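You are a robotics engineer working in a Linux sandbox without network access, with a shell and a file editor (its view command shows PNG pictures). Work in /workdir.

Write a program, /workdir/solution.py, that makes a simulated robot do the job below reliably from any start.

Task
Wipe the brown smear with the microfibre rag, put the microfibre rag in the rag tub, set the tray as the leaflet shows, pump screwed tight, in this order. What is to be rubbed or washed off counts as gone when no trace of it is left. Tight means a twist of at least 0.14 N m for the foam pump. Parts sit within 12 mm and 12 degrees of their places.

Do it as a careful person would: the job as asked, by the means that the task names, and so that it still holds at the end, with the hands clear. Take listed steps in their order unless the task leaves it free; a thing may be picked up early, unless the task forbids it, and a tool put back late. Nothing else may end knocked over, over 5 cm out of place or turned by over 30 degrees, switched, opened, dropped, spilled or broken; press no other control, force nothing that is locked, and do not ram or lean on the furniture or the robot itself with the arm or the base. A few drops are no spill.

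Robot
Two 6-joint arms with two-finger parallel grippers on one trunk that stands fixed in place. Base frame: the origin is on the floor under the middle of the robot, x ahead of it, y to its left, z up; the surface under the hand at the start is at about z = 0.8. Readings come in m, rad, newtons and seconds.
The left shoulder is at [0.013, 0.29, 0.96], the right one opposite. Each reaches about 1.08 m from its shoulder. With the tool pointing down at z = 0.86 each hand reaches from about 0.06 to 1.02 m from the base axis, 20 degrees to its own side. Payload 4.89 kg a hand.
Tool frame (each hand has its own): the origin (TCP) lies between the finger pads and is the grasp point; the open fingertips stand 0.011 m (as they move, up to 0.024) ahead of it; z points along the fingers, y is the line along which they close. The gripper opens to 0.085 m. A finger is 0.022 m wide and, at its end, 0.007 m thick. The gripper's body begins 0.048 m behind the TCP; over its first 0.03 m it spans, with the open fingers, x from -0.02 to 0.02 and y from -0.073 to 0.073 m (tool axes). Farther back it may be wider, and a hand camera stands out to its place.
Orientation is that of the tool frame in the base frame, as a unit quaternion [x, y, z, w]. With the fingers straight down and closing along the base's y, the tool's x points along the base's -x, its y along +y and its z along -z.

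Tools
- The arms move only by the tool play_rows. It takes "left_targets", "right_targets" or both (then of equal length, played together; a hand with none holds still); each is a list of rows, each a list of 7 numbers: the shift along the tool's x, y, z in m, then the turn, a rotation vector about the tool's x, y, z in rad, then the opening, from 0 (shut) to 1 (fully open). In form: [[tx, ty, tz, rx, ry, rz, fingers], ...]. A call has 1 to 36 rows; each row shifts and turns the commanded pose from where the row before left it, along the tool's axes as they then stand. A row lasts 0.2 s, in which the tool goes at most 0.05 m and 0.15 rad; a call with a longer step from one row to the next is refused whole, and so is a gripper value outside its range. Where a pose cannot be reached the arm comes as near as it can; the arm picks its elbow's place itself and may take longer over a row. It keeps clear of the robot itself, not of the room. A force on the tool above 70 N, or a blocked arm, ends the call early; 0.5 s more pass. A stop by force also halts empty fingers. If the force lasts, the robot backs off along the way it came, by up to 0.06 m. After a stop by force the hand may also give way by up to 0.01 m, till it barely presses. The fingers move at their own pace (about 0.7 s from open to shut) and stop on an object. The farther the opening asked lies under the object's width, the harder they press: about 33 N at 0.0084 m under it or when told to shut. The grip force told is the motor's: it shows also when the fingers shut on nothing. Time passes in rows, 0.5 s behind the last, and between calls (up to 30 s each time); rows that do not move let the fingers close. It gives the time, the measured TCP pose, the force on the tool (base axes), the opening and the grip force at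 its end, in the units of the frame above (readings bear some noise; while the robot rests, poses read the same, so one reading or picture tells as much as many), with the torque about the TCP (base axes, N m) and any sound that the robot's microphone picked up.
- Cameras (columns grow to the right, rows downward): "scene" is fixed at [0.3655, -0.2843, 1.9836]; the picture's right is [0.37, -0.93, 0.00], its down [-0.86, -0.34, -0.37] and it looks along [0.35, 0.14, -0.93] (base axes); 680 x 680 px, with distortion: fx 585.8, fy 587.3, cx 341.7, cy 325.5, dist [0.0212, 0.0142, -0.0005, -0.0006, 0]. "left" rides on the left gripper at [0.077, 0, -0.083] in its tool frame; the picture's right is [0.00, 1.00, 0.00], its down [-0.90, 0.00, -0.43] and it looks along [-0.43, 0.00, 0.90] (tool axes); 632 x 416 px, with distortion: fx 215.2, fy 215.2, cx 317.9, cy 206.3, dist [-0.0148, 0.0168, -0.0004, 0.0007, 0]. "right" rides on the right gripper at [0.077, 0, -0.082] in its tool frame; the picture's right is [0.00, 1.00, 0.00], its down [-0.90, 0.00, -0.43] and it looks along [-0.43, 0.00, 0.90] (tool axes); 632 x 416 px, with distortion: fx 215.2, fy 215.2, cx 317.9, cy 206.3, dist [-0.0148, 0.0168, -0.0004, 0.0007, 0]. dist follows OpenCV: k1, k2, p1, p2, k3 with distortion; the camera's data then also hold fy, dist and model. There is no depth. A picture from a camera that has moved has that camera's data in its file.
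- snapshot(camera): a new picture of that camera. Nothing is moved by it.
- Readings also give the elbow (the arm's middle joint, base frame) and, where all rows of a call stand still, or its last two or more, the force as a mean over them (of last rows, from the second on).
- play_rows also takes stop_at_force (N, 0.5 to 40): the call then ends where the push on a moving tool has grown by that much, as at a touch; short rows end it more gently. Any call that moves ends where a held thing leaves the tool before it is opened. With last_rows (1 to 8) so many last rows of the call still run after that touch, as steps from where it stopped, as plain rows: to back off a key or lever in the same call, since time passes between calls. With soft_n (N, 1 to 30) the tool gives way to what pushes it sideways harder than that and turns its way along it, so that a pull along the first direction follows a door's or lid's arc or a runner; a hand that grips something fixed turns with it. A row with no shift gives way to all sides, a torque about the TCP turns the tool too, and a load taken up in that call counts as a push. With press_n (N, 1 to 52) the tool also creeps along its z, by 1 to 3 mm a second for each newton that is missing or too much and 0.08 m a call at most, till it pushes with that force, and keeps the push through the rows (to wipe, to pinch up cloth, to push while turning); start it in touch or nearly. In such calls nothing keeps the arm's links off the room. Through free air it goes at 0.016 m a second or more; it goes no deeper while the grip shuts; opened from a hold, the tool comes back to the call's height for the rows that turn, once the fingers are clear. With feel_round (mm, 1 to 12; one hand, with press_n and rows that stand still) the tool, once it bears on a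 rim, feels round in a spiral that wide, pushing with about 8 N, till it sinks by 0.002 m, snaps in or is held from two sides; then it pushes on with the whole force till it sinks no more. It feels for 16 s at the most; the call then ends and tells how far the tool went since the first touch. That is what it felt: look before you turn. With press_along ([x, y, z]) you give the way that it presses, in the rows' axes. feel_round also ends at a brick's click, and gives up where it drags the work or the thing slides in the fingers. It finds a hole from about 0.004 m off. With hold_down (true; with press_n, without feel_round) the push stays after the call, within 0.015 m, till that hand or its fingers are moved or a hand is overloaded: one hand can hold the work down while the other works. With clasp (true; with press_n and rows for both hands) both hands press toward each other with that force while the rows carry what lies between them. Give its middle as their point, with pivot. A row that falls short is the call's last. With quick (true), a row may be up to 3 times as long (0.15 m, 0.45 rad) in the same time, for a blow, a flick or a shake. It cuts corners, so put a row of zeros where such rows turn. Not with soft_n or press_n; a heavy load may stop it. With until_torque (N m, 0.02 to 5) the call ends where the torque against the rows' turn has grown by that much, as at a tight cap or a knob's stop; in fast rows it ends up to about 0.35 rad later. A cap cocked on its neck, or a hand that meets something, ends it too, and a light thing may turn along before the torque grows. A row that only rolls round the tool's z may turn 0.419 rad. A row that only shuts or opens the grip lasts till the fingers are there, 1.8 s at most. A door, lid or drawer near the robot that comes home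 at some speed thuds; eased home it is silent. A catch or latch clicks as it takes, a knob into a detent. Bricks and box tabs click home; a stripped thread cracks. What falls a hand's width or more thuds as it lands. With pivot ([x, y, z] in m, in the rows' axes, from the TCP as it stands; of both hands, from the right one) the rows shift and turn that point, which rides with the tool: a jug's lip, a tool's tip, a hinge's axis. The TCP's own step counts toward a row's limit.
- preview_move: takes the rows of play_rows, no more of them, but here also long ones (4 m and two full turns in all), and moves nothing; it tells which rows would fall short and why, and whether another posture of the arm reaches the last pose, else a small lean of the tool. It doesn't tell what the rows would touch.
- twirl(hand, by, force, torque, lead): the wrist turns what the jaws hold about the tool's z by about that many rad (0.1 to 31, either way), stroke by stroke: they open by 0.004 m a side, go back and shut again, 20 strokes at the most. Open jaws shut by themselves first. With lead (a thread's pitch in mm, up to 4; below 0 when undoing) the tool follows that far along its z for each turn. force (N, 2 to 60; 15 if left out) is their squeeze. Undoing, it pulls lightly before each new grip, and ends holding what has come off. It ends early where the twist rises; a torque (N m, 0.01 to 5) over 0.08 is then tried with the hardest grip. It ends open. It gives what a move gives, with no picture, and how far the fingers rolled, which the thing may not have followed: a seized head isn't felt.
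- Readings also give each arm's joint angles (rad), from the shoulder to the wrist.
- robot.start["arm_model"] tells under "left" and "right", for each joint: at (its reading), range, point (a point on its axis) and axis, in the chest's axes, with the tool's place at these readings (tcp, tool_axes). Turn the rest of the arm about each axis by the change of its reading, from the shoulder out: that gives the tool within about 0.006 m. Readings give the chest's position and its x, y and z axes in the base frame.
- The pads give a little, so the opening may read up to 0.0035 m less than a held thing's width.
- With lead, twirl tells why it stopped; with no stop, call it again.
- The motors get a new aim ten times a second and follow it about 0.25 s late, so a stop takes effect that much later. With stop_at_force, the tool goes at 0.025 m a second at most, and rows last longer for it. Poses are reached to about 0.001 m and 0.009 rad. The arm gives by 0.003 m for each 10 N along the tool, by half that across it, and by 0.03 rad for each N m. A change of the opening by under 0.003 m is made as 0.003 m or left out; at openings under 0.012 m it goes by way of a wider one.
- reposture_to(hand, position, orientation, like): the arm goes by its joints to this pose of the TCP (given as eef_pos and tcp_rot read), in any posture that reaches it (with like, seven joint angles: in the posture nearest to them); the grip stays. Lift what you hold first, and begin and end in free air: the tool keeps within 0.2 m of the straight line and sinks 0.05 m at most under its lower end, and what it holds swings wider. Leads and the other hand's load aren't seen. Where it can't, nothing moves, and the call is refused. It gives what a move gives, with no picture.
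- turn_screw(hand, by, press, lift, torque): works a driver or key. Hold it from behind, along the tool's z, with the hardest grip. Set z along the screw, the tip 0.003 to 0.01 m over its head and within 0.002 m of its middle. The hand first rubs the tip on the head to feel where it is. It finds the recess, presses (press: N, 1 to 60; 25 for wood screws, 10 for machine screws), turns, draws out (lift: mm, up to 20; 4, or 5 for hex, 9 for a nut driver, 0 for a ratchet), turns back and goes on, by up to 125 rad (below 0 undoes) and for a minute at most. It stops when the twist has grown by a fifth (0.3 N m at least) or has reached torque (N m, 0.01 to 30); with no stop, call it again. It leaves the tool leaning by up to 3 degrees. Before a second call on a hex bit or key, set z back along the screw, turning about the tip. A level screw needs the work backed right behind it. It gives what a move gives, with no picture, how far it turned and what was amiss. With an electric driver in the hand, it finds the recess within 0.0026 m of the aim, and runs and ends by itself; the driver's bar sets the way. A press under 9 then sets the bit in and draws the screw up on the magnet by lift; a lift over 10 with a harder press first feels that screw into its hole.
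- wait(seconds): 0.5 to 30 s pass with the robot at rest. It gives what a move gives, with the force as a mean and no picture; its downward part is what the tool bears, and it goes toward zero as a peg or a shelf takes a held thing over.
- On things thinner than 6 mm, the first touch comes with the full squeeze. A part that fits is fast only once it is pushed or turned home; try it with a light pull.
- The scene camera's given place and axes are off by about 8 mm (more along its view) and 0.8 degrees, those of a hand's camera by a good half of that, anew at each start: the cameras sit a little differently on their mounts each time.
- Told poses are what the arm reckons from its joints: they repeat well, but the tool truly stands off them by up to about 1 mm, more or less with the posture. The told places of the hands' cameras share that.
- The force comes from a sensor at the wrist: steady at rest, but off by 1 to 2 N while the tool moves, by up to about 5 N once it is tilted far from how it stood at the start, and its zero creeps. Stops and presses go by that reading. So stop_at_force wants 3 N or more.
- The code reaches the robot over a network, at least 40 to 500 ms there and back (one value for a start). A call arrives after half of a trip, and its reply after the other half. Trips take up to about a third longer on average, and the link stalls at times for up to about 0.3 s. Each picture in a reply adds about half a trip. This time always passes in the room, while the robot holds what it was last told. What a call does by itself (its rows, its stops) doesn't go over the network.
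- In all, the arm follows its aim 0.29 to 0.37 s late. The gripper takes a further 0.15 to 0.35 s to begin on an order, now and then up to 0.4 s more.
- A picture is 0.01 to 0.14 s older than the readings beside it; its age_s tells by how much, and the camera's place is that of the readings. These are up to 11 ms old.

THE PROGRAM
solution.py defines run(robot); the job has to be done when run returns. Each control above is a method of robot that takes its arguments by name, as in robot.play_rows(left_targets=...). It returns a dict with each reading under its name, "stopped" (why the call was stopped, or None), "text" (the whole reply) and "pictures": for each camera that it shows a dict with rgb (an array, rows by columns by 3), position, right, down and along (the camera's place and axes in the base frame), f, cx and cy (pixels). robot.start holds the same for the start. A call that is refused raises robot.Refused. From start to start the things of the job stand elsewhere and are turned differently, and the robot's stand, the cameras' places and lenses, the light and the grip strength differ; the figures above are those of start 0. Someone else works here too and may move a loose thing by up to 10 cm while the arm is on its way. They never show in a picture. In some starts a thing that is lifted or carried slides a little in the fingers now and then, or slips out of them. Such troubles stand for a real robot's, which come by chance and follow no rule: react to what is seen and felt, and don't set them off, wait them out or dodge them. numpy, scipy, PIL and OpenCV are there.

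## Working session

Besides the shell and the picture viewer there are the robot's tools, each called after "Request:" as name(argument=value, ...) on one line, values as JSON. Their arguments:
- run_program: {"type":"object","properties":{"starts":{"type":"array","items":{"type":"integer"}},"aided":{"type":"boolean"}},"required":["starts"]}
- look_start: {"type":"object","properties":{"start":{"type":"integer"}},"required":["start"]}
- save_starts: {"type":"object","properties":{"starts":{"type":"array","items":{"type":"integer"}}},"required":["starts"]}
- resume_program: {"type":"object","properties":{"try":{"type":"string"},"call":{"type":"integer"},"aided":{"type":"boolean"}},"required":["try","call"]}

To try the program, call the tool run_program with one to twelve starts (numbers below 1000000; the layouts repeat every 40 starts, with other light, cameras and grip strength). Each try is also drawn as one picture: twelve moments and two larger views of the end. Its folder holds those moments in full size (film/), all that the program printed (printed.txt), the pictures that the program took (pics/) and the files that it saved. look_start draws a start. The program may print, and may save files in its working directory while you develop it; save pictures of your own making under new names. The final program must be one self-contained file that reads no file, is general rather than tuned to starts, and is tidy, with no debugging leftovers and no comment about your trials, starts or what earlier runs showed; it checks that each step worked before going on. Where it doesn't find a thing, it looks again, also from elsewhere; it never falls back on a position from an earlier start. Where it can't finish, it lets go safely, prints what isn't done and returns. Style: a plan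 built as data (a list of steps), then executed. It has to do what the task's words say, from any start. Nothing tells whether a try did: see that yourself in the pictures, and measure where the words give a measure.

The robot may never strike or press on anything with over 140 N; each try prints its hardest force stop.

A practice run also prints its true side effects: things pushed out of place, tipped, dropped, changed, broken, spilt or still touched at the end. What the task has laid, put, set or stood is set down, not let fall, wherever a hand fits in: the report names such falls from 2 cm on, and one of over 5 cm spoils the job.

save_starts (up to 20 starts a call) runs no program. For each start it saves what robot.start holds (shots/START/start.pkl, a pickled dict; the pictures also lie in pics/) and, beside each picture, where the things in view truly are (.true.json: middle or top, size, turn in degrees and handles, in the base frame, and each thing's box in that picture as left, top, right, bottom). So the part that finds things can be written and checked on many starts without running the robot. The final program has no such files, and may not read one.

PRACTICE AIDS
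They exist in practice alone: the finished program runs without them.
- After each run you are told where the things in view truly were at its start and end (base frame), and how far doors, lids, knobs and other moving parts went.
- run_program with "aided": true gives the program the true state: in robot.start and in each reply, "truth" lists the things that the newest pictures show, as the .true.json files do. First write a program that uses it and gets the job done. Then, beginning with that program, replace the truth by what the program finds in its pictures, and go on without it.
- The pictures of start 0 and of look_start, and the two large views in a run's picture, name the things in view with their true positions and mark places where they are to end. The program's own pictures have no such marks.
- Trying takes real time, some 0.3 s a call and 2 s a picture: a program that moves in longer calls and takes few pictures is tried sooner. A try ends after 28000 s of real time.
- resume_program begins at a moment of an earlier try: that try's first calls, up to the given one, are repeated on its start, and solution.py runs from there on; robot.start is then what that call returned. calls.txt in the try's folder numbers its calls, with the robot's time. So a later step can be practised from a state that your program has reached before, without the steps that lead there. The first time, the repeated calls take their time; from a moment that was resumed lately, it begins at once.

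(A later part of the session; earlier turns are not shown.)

View /workdir/v/a.png

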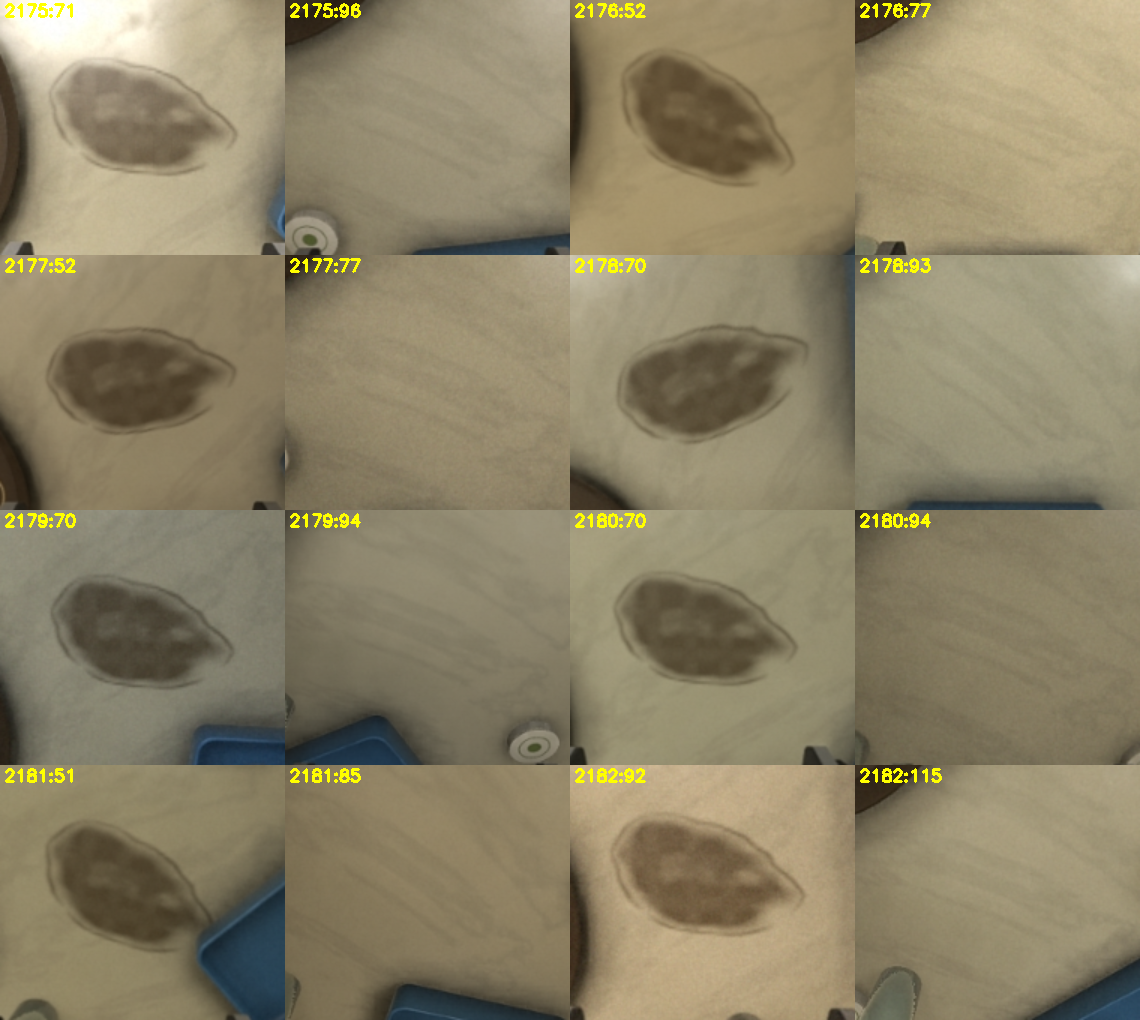

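View /workdir/v/b.png

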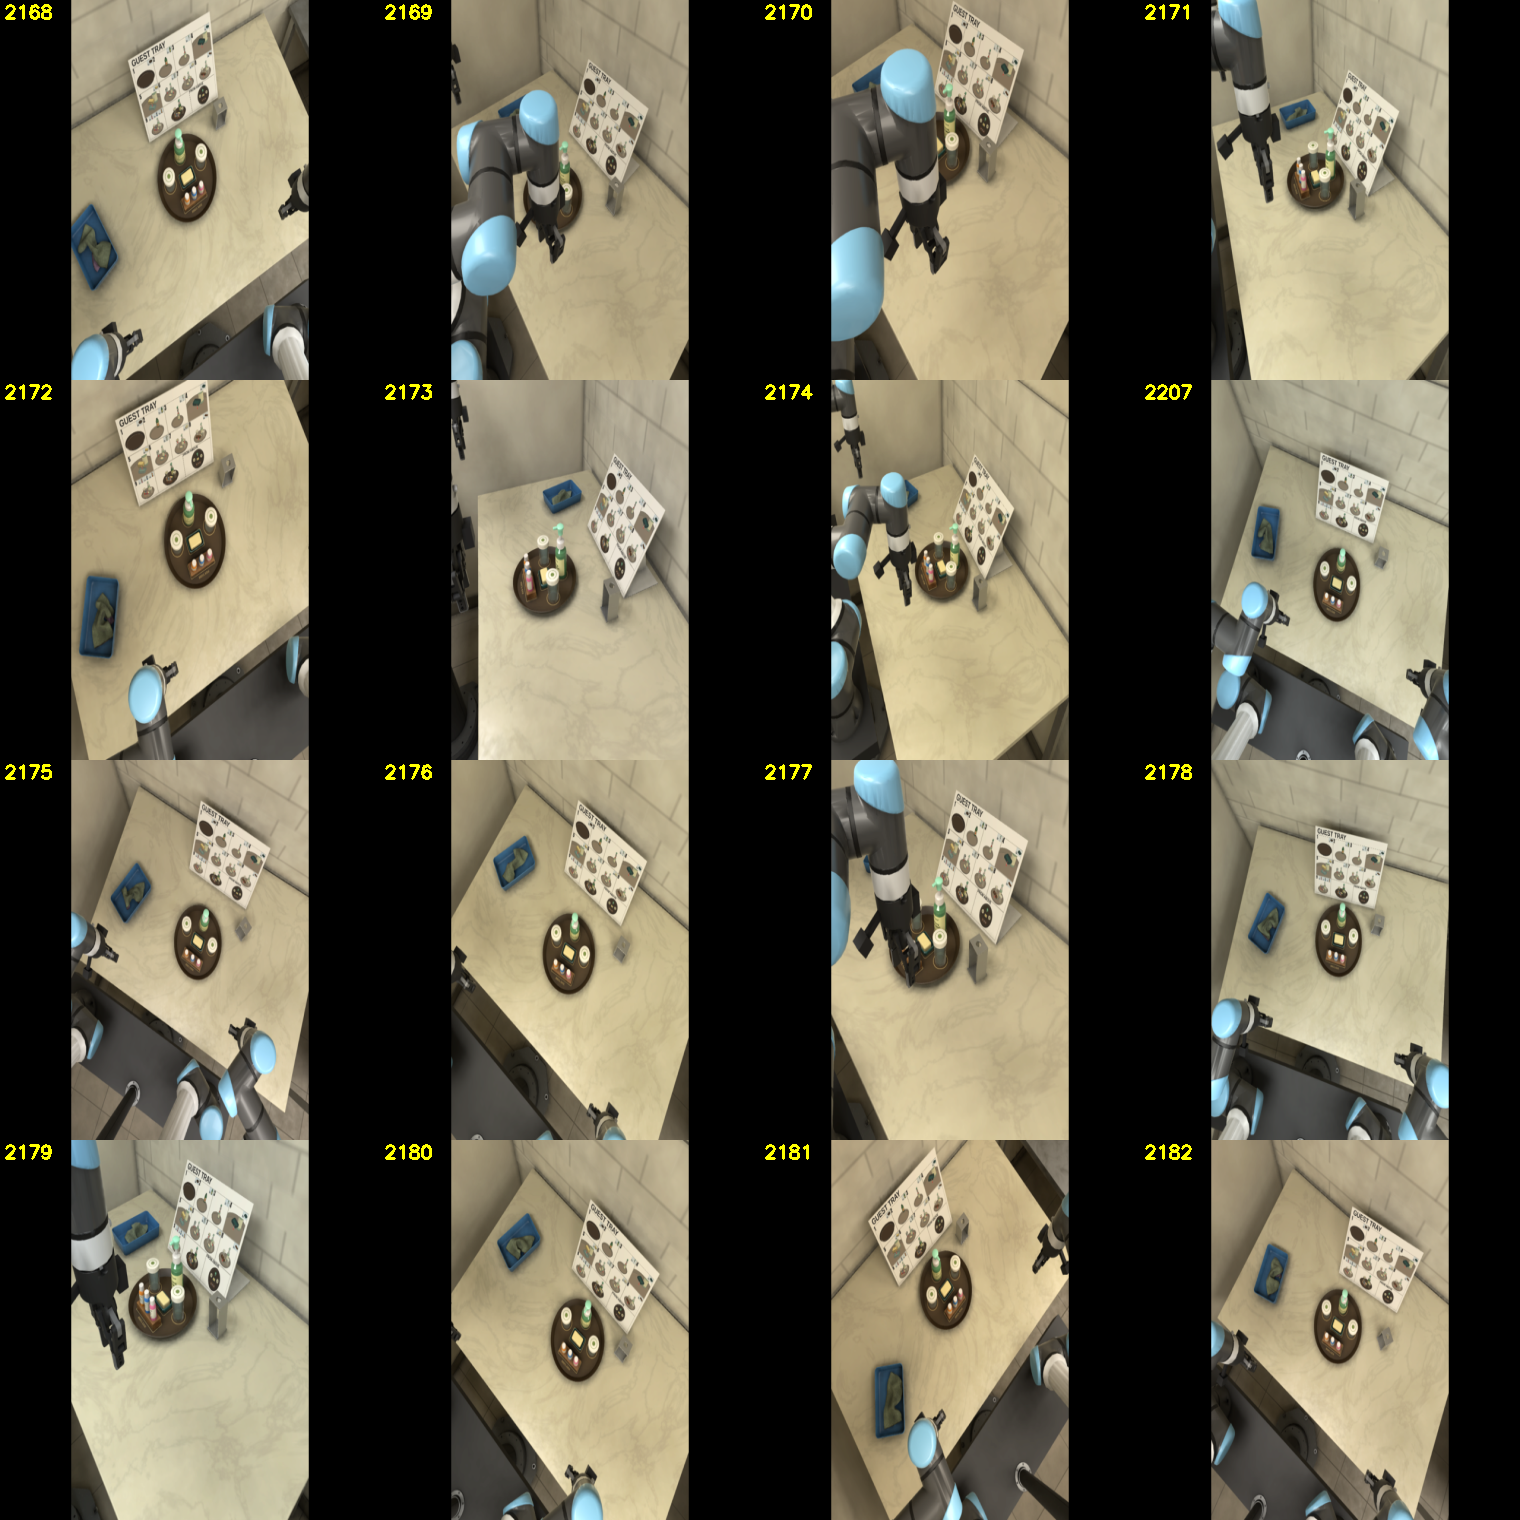

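View /workdir/v/c.png

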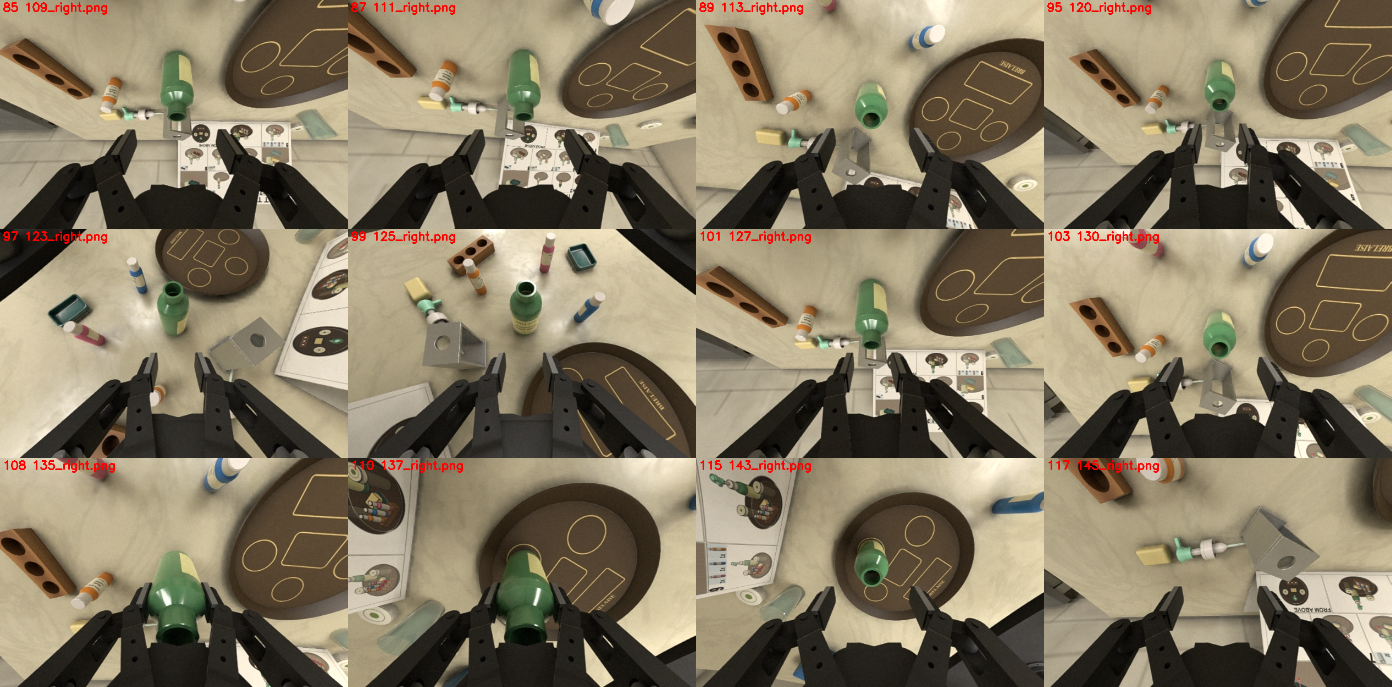

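Request:
run_program(starts=[2183,2184,2185,2186,2187,2188,2189,2190], aided=false)

```text
start 2183: the program ran to its end; ended at 774 s after 347 calls; force stops 0; side effects: none; picture: runs/064_start2183/film.png
truly, at the start (base frame, m): microfibre rag middle [0.734, -0.148, 0.807], its own corners [[0.633, -0.098, 0.805], [0.629, -0.109, 0.808], [0.827, -0.1, 0.807], [0.832, -0.099, 0.805]], 52% lying open; brown smear middle [0.678, 0.135, 0.8], turned -90.0 degrees; tub top [0.711, 0.354, 0.804], turned -105.0 degrees; guest tray middle [0.738, -0.148, 0.812], turned -97.0 degrees; foam wash bottle middle [0.945, -0.476, 0.862], turned -3.0 degrees; miniature block middle [0.595, -0.435, 0.812], turned -18.0 degrees; body lotion miniature middle [1.101, -0.425, 0.841], turned 141.0 degrees; mouth rinse miniature middle [0.795, -0.384, 0.841], turned -73.0 degrees; face gel miniature middle [0.708, -0.4, 0.841], turned -27.0 degrees; tooth glass middle [0.847, 0.07, 0.843], turned -101.0 degrees; glass cover middle [0.726, 0.14, 0.808], turned -122.0 degrees; tooth glass middle [0.921, 0.157, 0.843], turned -99.0 degrees; glass cover middle [0.828, 0.187, 0.808], turned -127.0 degrees; china dish middle [0.55, -0.556, 0.808], turned 23.0 degrees; guest soap middle [0.67, -0.704, 0.811], turned 80.0 degrees; foam pump middle [0.869, -0.505, 0.811], turned 39.0 degrees
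truly, at the end (base frame, m): microfibre rag middle [0.706, 0.348, 0.814], its own corners [[0.696, 0.308, 0.805], [0.708, 0.305, 0.805], [0.64, 0.324, 0.807], [0.632, 0.329, 0.805]], 35% lying open; tub top [0.711, 0.354, 0.804], turned -105.0 degrees; guest tray middle [0.738, -0.148, 0.812], turned -97.0 degrees; foam wash bottle middle [0.822, -0.156, 0.866], turned -97.0 degrees; miniature block middle [0.66, -0.139, 0.816], turned 84.0 degrees; body lotion miniature middle [0.664, -0.1, 0.85], turned -95.0 degrees; mouth rinse miniature middle [0.66, -0.139, 0.85], turned -96.0 degrees; face gel miniature middle [0.656, -0.179, 0.85], turned -95.0 degrees; tooth glass middle [0.746, -0.239, 0.847], turned -116.0 degrees; glass cover middle [0.765, -0.063, 0.884], turned -152.0 degrees; tooth glass middle [0.765, -0.062, 0.847], turned -115.0 degrees; glass cover middle [0.745, -0.24, 0.884], turned -155.0 degrees; china dish middle [0.738, -0.147, 0.812], turned 83.0 degrees; guest soap middle [0.739, -0.147, 0.819], turned 84.0 degrees; foam pump middle [0.814, -0.155, 0.904], turned -95.0 degrees
done: find the things
done: clear the smear
done: wipe the smear
done: put the rag in the tub
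done: leave the tub in its place
done: leave the tray in its place
done: stand the bottle on the tray
done: put the pump in the bottle
the pump is tight after 9.4 rad, under a twist of 0.26 N m
done: screw the pump tight
done: put the bottle in its place
done: put the dish in its place
done: put the soap in its place
done: put the right glass in its place
done: put the left glass in its place
done: put the right cover in its place
done: put the left cover in its place
done: put the block in its place
done: put the orange miniature in its place
done: put the blue miniature in its place
done: put the pink miniature in its place
done: check the tray
done: clear the hands

start 2184: the program ran to its end; ended at 868 s after 331 calls; force stops 0; side effects: none; picture: runs/064_start2184/film.png
truly, at the start (base frame, m): microfibre rag middle [0.625, -0.185, 0.807], its own corners [[0.521, -0.142, 0.805], [0.517, -0.154, 0.808], [0.715, -0.131, 0.807], [0.719, -0.129, 0.805]], 53% lying open; brown smear middle [0.578, 0.085, 0.8], turned -90.0 degrees; tub top [0.688, 0.309, 0.804], turned -104.0 degrees; guest tray middle [0.629, -0.185, 0.812], turned -92.0 degrees; foam wash bottle middle [0.337, -0.519, 0.862], turned 162.0 degrees; miniature block middle [0.688, -0.69, 0.812], turned -142.0 degrees; body lotion miniature middle [0.625, -0.574, 0.841], turned -167.0 degrees; mouth rinse miniature middle [0.59, -0.44, 0.841], turned -90.0 degrees; face gel miniature middle [0.571, -0.511, 0.841], turned 62.0 degrees; tooth glass middle [0.696, 0.052, 0.843], turned -77.0 degrees; glass cover middle [0.767, 0.152, 0.808], turned -77.0 degrees; tooth glass middle [0.841, 0.073, 0.843], turned -1.0 degrees; glass cover middle [0.56, 0.13, 0.808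], turned 172.0 degrees; china dish middle [0.437, -0.634, 0.808], turned -37.0 degrees; guest soap middle [0.905, -0.489, 0.811], turned -142.0 degrees; foam pump middle [0.744, -0.531, 0.811], turned -82.0 degrees
truly, at the end (base frame, m): microfibre rag middle [0.689, 0.325, 0.818], its own corners [[0.699, 0.353, 0.805], [0.68, 0.363, 0.805], [0.733, 0.366, 0.807], [0.734, 0.366, 0.805]], 32% lying open; tub top [0.688, 0.309, 0.804], turned -104.0 degrees; guest tray middle [0.629, -0.185, 0.812], turned -92.0 degrees; foam wash bottle middle [0.712, -0.193, 0.866], turned -94.0 degrees; miniature block middle [0.55, -0.181, 0.816], turned -93.0 degrees; body lotion miniature middle [0.552, -0.142, 0.85], turned -92.0 degrees; mouth rinse miniature middle [0.551, -0.181, 0.85], turned -94.0 degrees; face gel miniature middle [0.549, -0.222, 0.85], turned -91.0 degrees; tooth glass middle [0.651, -0.096, 0.847], turned -91.0 degrees; glass cover middle [0.642, -0.274, 0.884], turned -96.0 degrees; tooth glass middle [0.642, -0.274, 0.847], turned -12.0 degrees; glass cover middle [0.65, -0.097, 0.884], turned 150.0 degrees; china dish middle [0.629, -0.185, 0.812], turned 88.0 degrees; guest soap middle [0.629, -0.184, 0.819], turned 88.0 degrees; foam pump middle [0.704, -0.193, 0.904], turned -92.0 degrees
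done: find the things
done: clear the smear
done: wipe the smear
done: put the rag in the tub
done: leave the tub in its place
done: leave the tray in its place
done: stand the bottle on the tray
done: put the pump in the bottle
the pump is tight after 9.5 rad, under a twist of 0.49 N m
done: screw the pump tight
done: put the bottle in its place
done: put the dish in its place
done: put the soap in its place
done: put the right glass in its place
done: put the left glass in its place
done: put the right cover in its place
done: put the left cover in its place
done: put the block in its place
done: put the orange miniature in its place
done: put the blue miniature in its place
done: put the pink miniature in its place
done: check the tray
done: clear the hands

start 2185: the program ran to its end; ended at 722 s after 340 calls; force stops 0; side effects: none; picture: runs/064_start2185/film.png
truly, at the start (base frame, m): microfibre rag middle [0.757, -0.116, 0.807], its own corners [[0.65, -0.08, 0.805], [0.647, -0.093, 0.808], [0.843, -0.055, 0.807], [0.847, -0.053, 0.805]], 53% lying open; brown smear middle [0.678, 0.185, 0.8], turned -90.0 degrees; tub top [0.772, 0.396, 0.804], turned -99.0 degrees; guest tray middle [0.761, -0.115, 0.812], turned -88.0 degrees; foam wash bottle middle [1.04, -0.379, 0.862], turned 168.0 degrees; miniature block middle [0.973, -0.522, 0.812], turned -80.0 degrees; body lotion miniature middle [0.818, -0.472, 0.841], turned -5.0 degrees; mouth rinse miniature middle [0.594, -0.431, 0.841], turned 16.0 degrees; face gel miniature middle [0.686, -0.364, 0.841], turned 77.0 degrees; tooth glass middle [0.834, 0.211, 0.843], turned 171.0 degrees; glass cover middle [0.744, 0.212, 0.808], turned 93.0 degrees; tooth glass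 middle [0.898, 0.105, 0.843], turned -65.0 degrees; glass cover middle [0.7, 0.113, 0.808], turned -25.0 degrees; china dish middle [0.633, -0.648, 0.808], turned -67.0 degrees; guest soap middle [0.869, -0.541, 0.811], turned 159.0 degrees; foam pump middle [0.661, -0.531, 0.817], turned 20.0 degrees
truly, at the end (base frame, m): microfibre rag middle [0.77, 0.399, 0.817], its own corners [[0.719, 0.427, 0.805], [0.709, 0.414, 0.805], [0.811, 0.456, 0.805], [0.803, 0.433, 0.808]], 31% lying open; tub top [0.772, 0.396, 0.804], turned -99.0 degrees; guest tray middle [0.761, -0.115, 0.812], turned -88.0 degrees; foam wash bottle middle [0.846, -0.114, 0.866], turned -88.0 degrees; miniature block middle [0.68, -0.118, 0.816], turned -89.0 degrees; body lotion miniature middle [0.68, -0.078, 0.85], turned -90.0 degrees; mouth rinse miniature middle [0.68, -0.117, 0.85], turned -92.0 degrees; face gel miniature middle [0.681, -0.158, 0.85], turned -88.0 degrees; tooth glass middle [0.78, -0.205, 0.847], turned 135.0 degrees; glass cover middle [0.774, -0.026, 0.884], turned 61.0 degrees; tooth glass middle [0.774, -0.026, 0.847], turned -82.0 degrees; glass cover middle [0.779, -0.205, 0.884], turned -32.0 degrees; china dish middle [0.761, -0.116, 0.812], turned -88.0 degrees; guest soap middle [0.761, -0.116, 0.819], turned 91.0 degrees; foam pump middle [0.838, -0.114, 0.904], turned -90.0 degrees
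done: find the things
done: clear the smear
done: wipe the smear
done: put the rag in the tub
done: leave the tub in its place
done: leave the tray in its place
done: stand the bottle on the tray
done: put the pump in the bottle
the pump is tight after 9.5 rad, under a twist of 0.48 N m
done: screw the pump tight
done: put the bottle in its place
done: put the dish in its place
done: put the soap in its place
done: put the right glass in its place
done: put the left glass in its place
done: put the right cover in its place
done: put the left cover in its place
done: put the block in its place
done: put the orange miniature in its place
done: put the blue miniature in its place
done: put the pink miniature in its place
done: check the tray
done: clear the hands

start 2186: the program ran to its end; ended at 801 s after 339 calls; force stops 0; side effects: none; picture: runs/064_start2186/film.png
truly, at the start (base frame, m): microfibre rag middle [0.754, -0.026, 0.807], its own corners [[0.652, 0.021, 0.805], [0.648, 0.01, 0.808], [0.846, 0.024, 0.807], [0.851, 0.026, 0.805]], 53% lying open; brown smear middle [0.678, 0.235, 0.8], turned -90.0 degrees; tub top [0.712, 0.468, 0.804], turned -63.0 degrees; guest tray middle [0.758, -0.026, 0.812], turned -95.0 degrees; foam wash bottle middle [0.544, -0.493, 0.862], turned -54.0 degrees; miniature block middle [0.613, -0.38, 0.812], turned -26.0 degrees; body lotion miniature middle [0.971, -0.312, 0.841], turned 78.0 degrees; mouth rinse miniature middle [0.932, -0.364, 0.841], turned 53.0 degrees; face gel miniature middle [0.844, -0.459, 0.841], turned -170.0 degrees; tooth glass middle [0.922, 0.379, 0.843], turned -53.0 degrees; glass cover middle [0.792, 0.233, 0.808], turned -93.0 degrees; tooth glass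 middle [0.891, 0.278, 0.843], turned -70.0 degrees; glass cover middle [0.684, 0.235, 0.808], turned -71.0 degrees; china dish middle [0.802, -0.388, 0.808], turned 18.0 degrees; guest soap middle [0.707, -0.523, 0.811], turned -159.0 degrees; foam pump middle [0.77, -0.329, 0.813], turned 10.0 degrees
truly, at the end (base frame, m): microfibre rag middle [0.714, 0.472, 0.817], its own corners [[0.664, 0.508, 0.805], [0.661, 0.489, 0.805], [0.747, 0.545, 0.805], [0.735, 0.526, 0.805]], 30% lying open; tub top [0.712, 0.468, 0.804], turned -63.0 degrees; guest tray middle [0.758, -0.026, 0.812], turned -95.0 degrees; foam wash bottle middle [0.843, -0.035, 0.866], turned -94.0 degrees; miniature block middle [0.68, -0.019, 0.816], turned 85.0 degrees; body lotion miniature middle [0.683, 0.02, 0.85], turned -93.0 degrees; mouth rinse miniature middle [0.68, -0.02, 0.85], turned -102.0 degrees; face gel miniature middle [0.676, -0.058, 0.85], turned -95.0 degrees; tooth glass middle [0.785, 0.062, 0.847], turned -86.0 degrees; glass cover middle [0.769, -0.116, 0.884], turned -137.0 degrees; tooth glass middle [0.768, -0.116, 0.847], turned -93.0 degrees; glass cover middle [0.785, 0.061, 0.884], turned -90.0 degrees; china dish middle [0.758, -0.026, 0.812], turned 85.0 degrees; guest soap middle [0.76, -0.027, 0.819], turned -93.0 degrees; foam pump middle [0.835, -0.034, 0.904], turned -95.0 degrees
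done: find the things
done: clear the smear
done: wipe the smear
done: put the rag in the tub
done: leave the tub in its place
done: leave the tray in its place
done: stand the bottle on the tray
done: put the pump in the bottle
the pump is tight after 9.5 rad, under a twist of 0.41 N m
done: screw the pump tight
done: put the bottle in its place
done: put the dish in its place
done: put the soap in its place
done: put the right glass in its place
done: put the left glass in its place
done: put the right cover in its place
done: put the left cover in its place
done: put the block in its place
done: put the orange miniature in its place
done: put the blue miniature in its place
done: put the pink miniature in its place
done: check the tray
done: clear the hands

start 2187: the program ran to its end; ended at 761 s after 329 calls; force stops 0; side effects: none; picture: runs/064_start2187/film.png
truly, at the start (base frame, m): microfibre rag middle [0.531, -0.206, 0.807], its own corners [[0.425, -0.171, 0.805], [0.422, -0.183, 0.808], [0.617, -0.146, 0.807], [0.622, -0.144, 0.805]], 53% lying open; brown smear middle [0.578, 0.085, 0.8], turned -90.0 degrees; tub top [0.716, 0.306, 0.804], turned -73.0 degrees; guest tray middle [0.535, -0.206, 0.812], turned -89.0 degrees; foam wash bottle middle [0.412, -0.551, 0.862], turned -42.0 degrees; miniature block middle [0.4, -0.437, 0.812], turned -20.0 degrees; body lotion miniature middle [0.58, -0.461, 0.841], turned -46.0 degrees; mouth rinse miniature middle [0.707, -0.532, 0.841], turned 53.0 degrees; face gel miniature middle [0.608, -0.512, 0.841], turned -90.0 degrees; tooth glass middle [0.752, -0.008, 0.843], turned 55.0 degrees; glass cover middle [0.624, 0.015, 0.808], turned -59.0 degrees; tooth glass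 middle [0.83, 0.102, 0.843], turned 39.0 degrees; glass cover middle [0.533, 0.102, 0.808], turned -86.0 degrees; china dish middle [0.659, -0.611, 0.808], turned -149.0 degrees; guest soap middle [0.854, -0.612, 0.811], turned 133.0 degrees; foam pump middle [0.797, -0.387, 0.826], turned 0.0 degrees
truly, at the end (base frame, m): microfibre rag middle [0.714, 0.314, 0.818], its own corners [[0.657, 0.341, 0.806], [0.654, 0.327, 0.808], [0.704, 0.374, 0.805], [0.709, 0.345, 0.805]], 30% lying open; tub top [0.716, 0.309, 0.804], turned -73.0 degrees; guest tray middle [0.535, -0.206, 0.812], turned -89.0 degrees; foam wash bottle middle [0.622, -0.206, 0.866], turned -90.0 degrees; miniature block middle [0.456, -0.209, 0.816], turned 92.0 degrees; body lotion miniature middle [0.456, -0.168, 0.85], turned -88.0 degrees; mouth rinse miniature middle [0.457, -0.209, 0.85], turned -91.0 degrees; face gel miniature middle [0.457, -0.25, 0.85], turned -91.0 degrees; tooth glass middle [0.557, -0.294, 0.847], turned 31.0 degrees; glass cover middle [0.556, -0.295, 0.884], turned -76.0 degrees; tooth glass middle [0.552, -0.117, 0.847], turned 21.0 degrees; glass cover middle [0.552, -0.118, 0.884], turned -108.0 degrees; china dish middle [0.535, -0.206, 0.812], turned 91.0 degrees; guest soap middle [0.535, -0.206, 0.819], turned 93.0 degrees; foam pump middle [0.614, -0.206, 0.904], turned -85.0 degrees
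done: find the things
done: clear the smear
done: wipe the smear
done: put the rag in the tub
done: leave the tub in its place
done: leave the tray in its place
done: stand the bottle on the tray
done: put the pump in the bottle
the pump is tight after 9.4 rad, under a twist of 0.26 N m
done: screw the pump tight
done: put the bottle in its place
done: put the dish in its place
done: put the soap in its place
done: put the right glass in its place
done: put the left glass in its place
done: put the right cover in its place
done: put the left cover in its place
done: put the block in its place
done: put the orange miniature in its place
done: put the blue miniature in its place
done: put the pink miniature in its place
done: check the tray
done: clear the hands

start 2188: the program ran to its end; ended at 1049 s after 487 calls; force stops 0; side effects: none; picture: runs/064_start2188/film.png
truly, at the start (base frame, m): microfibre rag middle [0.755, -0.213, 0.807], its own corners [[0.648, -0.179, 0.805], [0.645, -0.191, 0.808], [0.84, -0.152, 0.807], [0.844, -0.15, 0.805]], 53% lying open; brown smear middle [0.678, 0.085, 0.8], turned -90.0 degrees; tub top [0.73, 0.308, 0.804], turned -76.0 degrees; guest tray middle [0.759, -0.213, 0.812], turned -88.0 degrees; foam wash bottle middle [1.014, -0.535, 0.862], turned 68.0 degrees; miniature block middle [0.73, -0.432, 0.812], turned -174.0 degrees; body lotion miniature middle [0.653, -0.678, 0.841], turned -149.0 degrees; mouth rinse miniature middle [0.529, -0.386, 0.841], turned 103.0 degrees; face gel miniature middle [1.012, -0.464, 0.841], turned -115.0 degrees; tooth glass middle [0.679, 0.045, 0.843], turned -43.0 degrees; glass cover middle [0.778, 0.007, 0.808], turned -114.0 degrees; tooth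 glass middle [0.929, 0.127, 0.843], turned 3.0 degrees; glass cover middle [0.708, 0.15, 0.808], turned -127.0 degrees; china dish middle [0.528, -0.687, 0.808], turned 39.0 degrees; guest soap middle [0.84, -0.566, 0.811], turned -124.0 degrees; foam pump middle [0.942, -0.568, 0.817], turned 176.0 degrees
truly, at the end (base frame, m): microfibre rag middle [0.716, 0.297, 0.814], its own corners [[0.681, 0.359, 0.805], [0.672, 0.344, 0.809], [0.747, 0.353, 0.805], [0.683, 0.334, 0.805]], 31% lying open; tub top [0.73, 0.308, 0.804], turned -76.0 degrees; guest tray middle [0.759, -0.213, 0.812], turned -88.0 degrees; foam wash bottle middle [0.842, -0.209, 0.866], turned -84.0 degrees; miniature block middle [0.68, -0.215, 0.816], turned -87.0 degrees; body lotion miniature middle [0.678, -0.175, 0.85], turned -88.0 degrees; mouth rinse miniature middle [0.681, -0.216, 0.85], turned -85.0 degrees; face gel miniature middle [0.682, -0.255, 0.85], turned -91.0 degrees; tooth glass middle [0.774, -0.123, 0.847], turned -56.0 degrees; glass cover middle [0.78, -0.301, 0.884], turned -161.0 degrees; tooth glass middle [0.781, -0.301, 0.847], turned 54.0 degrees; glass cover middle [0.773, -0.123, 0.884], turned -171.0 degrees; china dish middle [0.759, -0.212, 0.812], turned 92.0 degrees; guest soap middle [0.758, -0.214, 0.819], turned -89.0 degrees; foam pump middle [0.834, -0.21, 0.904], turned -81.0 degrees
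done: find the things
done: clear the smear
done: wipe the smear
done: put the rag in the tub
done: leave the tub in its place
done: leave the tray in its place
done: stand the bottle on the tray
the pump has caught 0.028 m above its place
the pump has caught 0.024 m above its place
the pump has caught 0.023 m above its place
the pump has caught 0.024 m above its place
the pump has caught 0.023 m above its place
the pump has caught 0.023 m above its place
the pump has caught 0.023 m above its place
the pump has caught 0.023 m above its place
the pump has caught 0.023 m above its place
the pump has caught 0.023 m above its place
the pump has caught 0.024 m above its place
the pump has caught 0.023 m above its place
the pump has caught 0.024 m above its place
the pump has caught 0.024 m above its place
the pump has caught 0.023 m above its place
the pump has caught 0.024 m above its place
the pump has caught 0.024 m above its place
the pump has caught 0.024 m above its place
the pump has caught 0.024 m above its place
the pump has caught 0.024 m above its place
the pump has caught 0.023 m above its place
the pump has caught 0.024 m above its place
the pump has caught 0.024 m above its place
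the pump has caught 0.023 m above its place
the pump has caught 0.023 m above its place
the pump has caught 0.024 m above its place
the pump has caught 0.024 m above its place
setback (put the pump in the bottle): the pump will not go down into its place
the pump has caught 0.012 m above its place
the pump has caught 0.012 m above its place
done: put the pump in the bottle
the pump is tight after 9.4 rad, under a twist of 0.26 N m
done: screw the pump tight
done: put the bottle in its place
done: put the dish in its place
done: put the soap in its place
setback (put the right glass in its place): the right glass has slipped out of the fingers
done: put the right glass in its place
done: put the left glass in its place
done: put the right cover in its place
done: put the left cover in its place
done: put the block in its place
done: put the orange miniature in its place
done: put the blue miniature in its place
done: put the pink miniature in its place
done: check the tray
done: clear the hands

start 2189: the program ran to its end; ended at 867 s after 399 calls; force stops 0; side effects: none; picture: runs/064_start2189/film.png
truly, at the start (base frame, m): microfibre rag middle [0.712, -0.067, 0.807], its own corners [[0.607, -0.026, 0.805], [0.604, -0.038, 0.808], [0.801, -0.012, 0.807], [0.806, -0.01, 0.805]], 53% lying open; brown smear middle [0.628, 0.185, 0.8], turned -90.0 degrees; tub top [0.626, 0.303, 0.804], turned -83.0 degrees; guest tray middle [0.716, -0.068, 0.812], turned -92.0 degrees; foam wash bottle middle [0.814, -0.414, 0.862], turned 77.0 degrees; miniature block middle [0.474, -0.325, 0.812], turned -50.0 degrees; body lotion miniature middle [0.654, -0.495, 0.841], turned 95.0 degrees; mouth rinse miniature middle [1.005, -0.434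, 0.841], turned -179.0 degrees; face gel miniature middle [0.591, -0.36, 0.841], turned -135.0 degrees; tooth glass middle [0.942, 0.176, 0.843], turned 122.0 degrees; glass cover middle [0.595, 0.152, 0.808], turned 171.0 degrees; tooth glass middle [0.842, 0.213, 0.843], turned -93.0 degrees; glass cover middle [0.692, 0.159, 0.808], turned 20.0 degrees; china dish middle [0.565, -0.575, 0.808], turned 95.0 degrees; guest soap middle [0.782, -0.586, 0.811], turned 46.0 degrees; foam pump middle [0.907, -0.519, 0.811], turned 167.0 degrees
truly, at the end (base frame, m): microfibre rag middle [0.639, 0.303, 0.816], its own corners [[0.625, 0.366, 0.806], [0.624, 0.354, 0.809], [0.693, 0.355, 0.806], [0.688, 0.357, 0.806]], 34% lying open; tub top [0.626, 0.306, 0.804], turned -83.0 degrees; guest tray middle [0.716, -0.067, 0.812], turned -92.0 degrees; foam wash bottle middle [0.8, -0.072, 0.866], turned -93.0 degrees; miniature block middle [0.636, -0.064, 0.816], turned -92.0 degrees; body lotion miniature middle [0.638, -0.024, 0.85], turned -92.0 degrees; mouth rinse miniature middle [0.636, -0.063, 0.85], turned -89.0 degrees; face gel miniature middle [0.634, -0.103, 0.85], turned -90.0 degrees; tooth glass middle [0.736, 0.022, 0.847], turned 51.0 degrees; glass cover middle [0.735, 0.021, 0.884], turned 143.0 degrees; tooth glass middle [0.731, -0.157, 0.847], turned -115.0 degrees; glass cover middle [0.73, -0.158, 0.884], turned -23.0 degrees; china dish middle [0.722, -0.068, 0.812], turned 88.0 degrees; guest soap middle [0.722, -0.067, 0.819], turned 88.0 degrees; foam pump middle [0.792, -0.071, 0.904], turned -94.0 degrees; rag tub middle [0.626, 0.306, 0.822], turned -83.0 degrees
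done: find the things
done: clear the smear
done: wipe the smear
done: put the rag in the tub
done: leave the tub in its place
done: leave the tray in its place
done: stand the bottle on the tray
setback (put the pump in the bottle): the pump has slipped out of the fingers
done: put the pump in the bottle
the pump is tight after 9.5 rad, under a twist of 0.40 N m
done: screw the pump tight
done: put the bottle in its place
done: put the dish in its place
done: put the soap in its place
done: put the right glass in its place
done: put the left glass in its place
done: put the right cover in its place
done: put the left cover in its place
done: put the block in its place
done: put the orange miniature in its place
done: put the blue miniature in its place
done: put the pink miniature in its place
setback (check the tray): there is no way to grip the dish
setback (check the tray): there is no way to grip the dish
setback (check the tray): there is no way to grip the dish
setback (check the tray): there is no way to grip the dish
setback (check the tray): there is no way to grip the dish
setback (check the tray): there is no way to grip the dish
done: clear the hands
NOT DONE: check the tray

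start 2190: the program ran to its end; ended at 848 s after 383 calls; force stops 0; side effects: none; picture: runs/064_start2190/film.png
truly, at the start (base frame, m): microfibre rag middle [0.712, -0.081, 0.807], its own corners [[0.607, -0.041, 0.805], [0.604, -0.053, 0.808], [0.801, -0.025, 0.807], [0.805, -0.023, 0.805]], 54% lying open; brown smear middle [0.628, 0.185, 0.8], turned -90.0 degrees; tub top [0.61, 0.399, 0.804], turned -96.0 degrees; guest tray middle [0.716, -0.081, 0.812], turned -91.0 degrees; foam wash bottle middle [0.763, -0.595, 0.862], turned 85.0 degrees; miniature block middle [0.693, -0.362, 0.812], turned 57.0 degrees; body lotion miniature middle [0.738, -0.499, 0.841], turned 123.0 degrees; mouth rinse miniature middle [0.618, -0.502, 0.841], turned -143.0 degrees; face gel miniature middle [0.866, -0.515, 0.841], turned -11.0 degrees; tooth glass middle [0.556, 0.215, 0.843], turned -170.0 degrees; glass cover middle [0.649, 0.152, 0.808], turned -136.0 degrees; tooth glass middle [0.921, 0.139, 0.843], turned 141.0 degrees; glass cover middle [0.818, 0.283, 0.808], turned -167.0 degrees; china dish middle [0.613, -0.581, 0.808], turned 99.0 degrees; guest soap middle [0.94, -0.432, 0.811], turned 21.0 degrees; foam pump middle [0.521, -0.459, 0.811], turned -26.0 degrees
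truly, at the end (base frame, m): microfibre rag middle [0.613, 0.389, 0.815], its own corners [[0.626, 0.342, 0.805], [0.646, 0.348, 0.805], [0.569, 0.337, 0.805], [0.58, 0.341, 0.805]], 35% lying open; tub top [0.61, 0.399, 0.804], turned -96.0 degrees; guest tray middle [0.716, -0.081, 0.812], turned -91.0 degrees; foam wash bottle middle [0.802, -0.083, 0.866], turned -92.0 degrees; miniature block middle [0.638, -0.08, 0.816], turned 89.0 degrees; body lotion miniature middle [0.639, -0.04, 0.85], turned -90.0 degrees; mouth rinse miniature middle [0.638, -0.08, 0.85], turned -92.0 degrees; face gel miniature middle [0.637, -0.12, 0.85], turned -89.0 degrees; tooth glass middle [0.735, 0.008, 0.847], turned 175.0 degrees; glass cover middle [0.736, 0.008, 0.884], turned -164.0 degrees; tooth glass middle [0.731, -0.171, 0.847], turned 123.0 degrees; glass cover middle [0.732, -0.171, 0.884], turned 156.0 degrees; china dish middle [0.718, -0.082, 0.812], turned 89.0 degrees; guest soap middle [0.717, -0.081, 0.819], turned 90.0 degrees; foam pump middle [0.794, -0.083, 0.904], turned -92.0 degrees; rag tub middle [0.61, 0.399, 0.822], turned -96.0 degrees
done: find the things
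done: clear the smear
done: wipe the smear
done: put the rag in the tub
done: leave the tub in its place
done: leave the tray in its place
done: stand the bottle on the tray
setback (put the pump in the bottle): the pump has slipped out of the fingers
done: put the pump in the bottle
the pump is tight after 9.4 rad, under a twist of 0.57 N m
done: screw the pump tight
done: put the bottle in its place
done: put the dish in its place
done: put the soap in its place
done: put the right glass in its place
done: put the left glass in its place
setback (put the right cover in its place): the right cover was not gripped: the fingers stand 0.0543 m apart
the right cover is 0.098 m from where it was
done: put the right cover in its place
done: put the left cover in its place
done: put the block in its place
done: put the orange miniature in its place
done: put the blue miniature in its place
done: put the pink miniature in its place
done: check the tray
done: clear the hands
```

```bash
cd /workdir && cmp solution.py final_062.py && echo same && ls runs | tail -30 && cat meas.py && cat ends_063.txt | head -3 && ls runs/064_start2189
```

```text
same
060_start2163
060_start2164
060_start2165
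060_start2166
060_start2167
061_start2167
062_start2168
062_start2169
062_start2170
062_start2171
062_start2172
062_start2173
062_start2174
062_start2207
063_start2175
063_start2176
063_start2177
063_start2178
063_start2179
063_start2180
063_start2181
063_start2182
064_start2183
064_start2184
064_start2185
064_start2186
064_start2187
064_start2188
064_start2189
064_start2190
"""rows: start | smear xy | tray | bottle | block | 3 minis | glass,glass,cover,cover | dish | soap | pump  (mm, deg)"""
import sys,glob,json,os,cv2,numpy as np
from util import grid,save
run=sys.argv[1]; ims=[]
for line in open(f'ends_{run}.txt'):
    s,*g=[p.split() for p in line.split('|')]; s=s[0]; g=[np.array(p,float) for p in g]
    if len(g)==14: g=g[:4]+[np.concatenate(g[4:7]),np.concatenate(g[7:11])]+g[11:]
    smear,tray,bot,blk,minis,rnd,dish,soap,pump=g
    a=np.radians(tray[2]+90); Rm=np.array([[np.cos(a),-np.sin(a)],[np.sin(a),np.cos(a)]])
    def d(p,t): return np.linalg.norm(p[:2]-tray[:2]-Rm@t)
    def ang(p,per=360): return abs((p[2]-tray[2]+per/2)%per-per/2)
    ds=[d(bot,[84.8,0]),d(blk,[-79.4,0]),d(dish,[0,0]),d(soap,[0,0]),d(pump,[77.3,0])]+[d(m,[-79.4,y]) for m,y in zip(minis.reshape(3,3),(40,0,-40))]+[min(d(p,[17.6,y]) for y in(89,-89)) for p in rnd.reshape(4,2)]
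    an=[ang(bot),ang(pump),ang(blk,180),ang(dish,180),ang(soap,180)]+[ang(m) for m in minis.reshape(3,3)]
    print(s,'worst %.1f mm, %.0f deg'%(max(ds),max(an)))
    P=np.r_[smear/1e3,.8]; c=[]
    for f in glob.glob(f'runs/{run}_start{s}/pics/*.json'):
        n=int(os.path.basename(f).split('_')[0]); j=json.load(open(f))
        if 'scene' in f or n<25 or 'position' not in j: continue
        v=P-j['position']; z=v@j['along']; u=np.array([v@j['right']/z*j['f']+j['cx'],v@j['down']/z*j['f']+j['cy']])
        if z>0 and abs(np.linalg.norm(v)-.33)<.1 and np.linalg.norm(u-[318,158])<14: c.append((n,f,u))
    c.sort(key=lambda x:x[0])
    for n,f,u in (c[0],c[-1]):
        im=cv2.imread(f[:-5]+'.png')[...,::-1]; x,y=u.astype(int); im=cv2.resize(im[y-85:y+85,x-95:x+95],None,fx=1.5,fy=1.5); cv2.putText(im,f'{s}:{n}',(4,16),0,.55,(255,255,0),2); ims.append(im)
save('v/a.png',grid(ims,4))
2175|578 135|592 -125 -93|675 -133 -95|513 -122 -93|515 -82 -91|513 -123 -91|511 -163 -94|616 -37|615 -36|604 -215|603 -214|592 -126 87|593 -126 86|667 -132 -95
2176|678 235|701 -34 -82|784 -20 -81|623 -43 -83|618 -3 -82|623 -43 -80|628 -82 -78|708 56|730 -122|730 -121|708 55|701 -34 -82|701 -34 96|776 -21 -83
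2177|578 135|617 -152 -94|703 -158 -94|539 -145 -94|541 -105 -93|539 -144 -96|536 -185 -93|628 -242|640 -65|640 -64|628 -243|616 -152 86|613 -153 -93|695 -158 -91
calls.txt
film
film.png
pics
printed.txt
solution.py
```

View /workdir/runs/064_start2189/film.png

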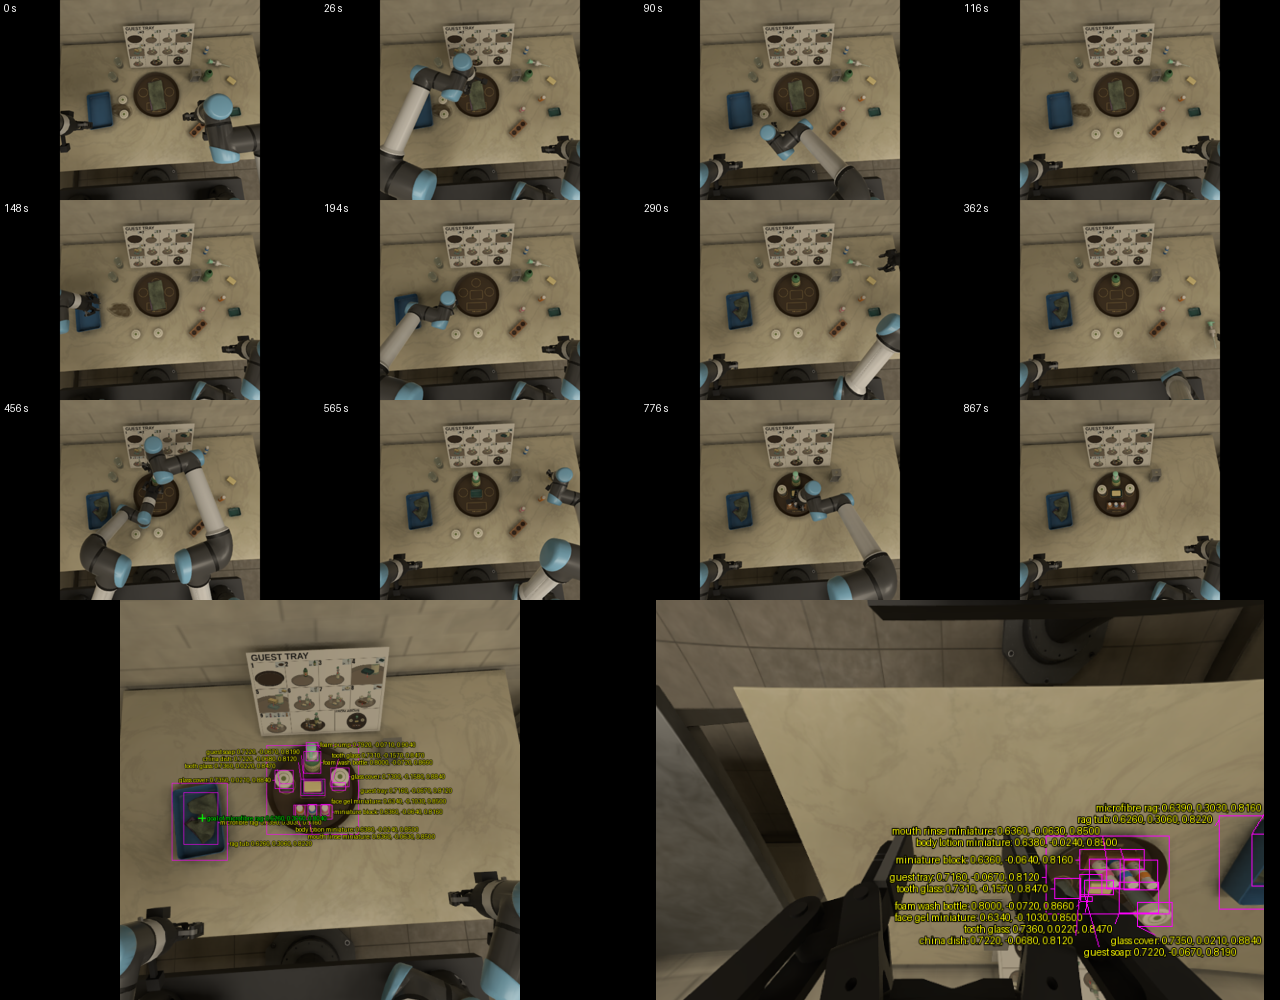

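```bash
cd /workdir && for s in 2183 2184 2185 2186 2187 2188 2189 2190; do echo == $s; tail -5 runs/064_start$s/printed.txt; ls runs/064_start$s/film | tail -3; done
```

```text
== 2183
done: put the orange miniature in its place
done: put the blue miniature in its place
done: put the pink miniature in its place
done: check the tray
done: clear the hands
09_519s.png
10_640s.png
11_774s.png
== 2184
done: put the orange miniature in its place
done: put the blue miniature in its place
done: put the pink miniature in its place
done: check the tray
done: clear the hands
09_571s.png
10_706s.png
11_868s.png
== 2185
done: put the orange miniature in its place
done: put the blue miniature in its place
done: put the pink miniature in its place
done: check the tray
done: clear the hands
09_478s.png
10_594s.png
11_722s.png
== 2186
done: put the orange miniature in its place
done: put the blue miniature in its place
done: put the pink miniature in its place
done: check the tray
done: clear the hands
09_520s.png
10_683s.png
11_801s.png
== 2187
done: put the orange miniature in its place
done: put the blue miniature in its place
done: put the pink miniature in its place
done: check the tray
done: clear the hands
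09_523s.png
10_650s.png
11_761s.png
== 2188
done: put the orange miniature in its place
done: put the blue miniature in its place
done: put the pink miniature in its place
done: check the tray
done: clear the hands
09_800s.png
10_935s.png
11_1049s.png
== 2189
setback (check the tray): there is no way to grip the dish
setback (check the tray): there is no way to grip the dish
setback (check the tray): there is no way to grip the dish
done: clear the hands
NOT DONE: check the tray
09_565s.png
10_776s.png
11_867s.png
== 2190
done: put the orange miniature in its place
done: put the blue miniature in its place
done: put the pink miniature in its place
done: check the tray
done: clear the hands
09_528s.png
10_689s.png
11_848s.png
```

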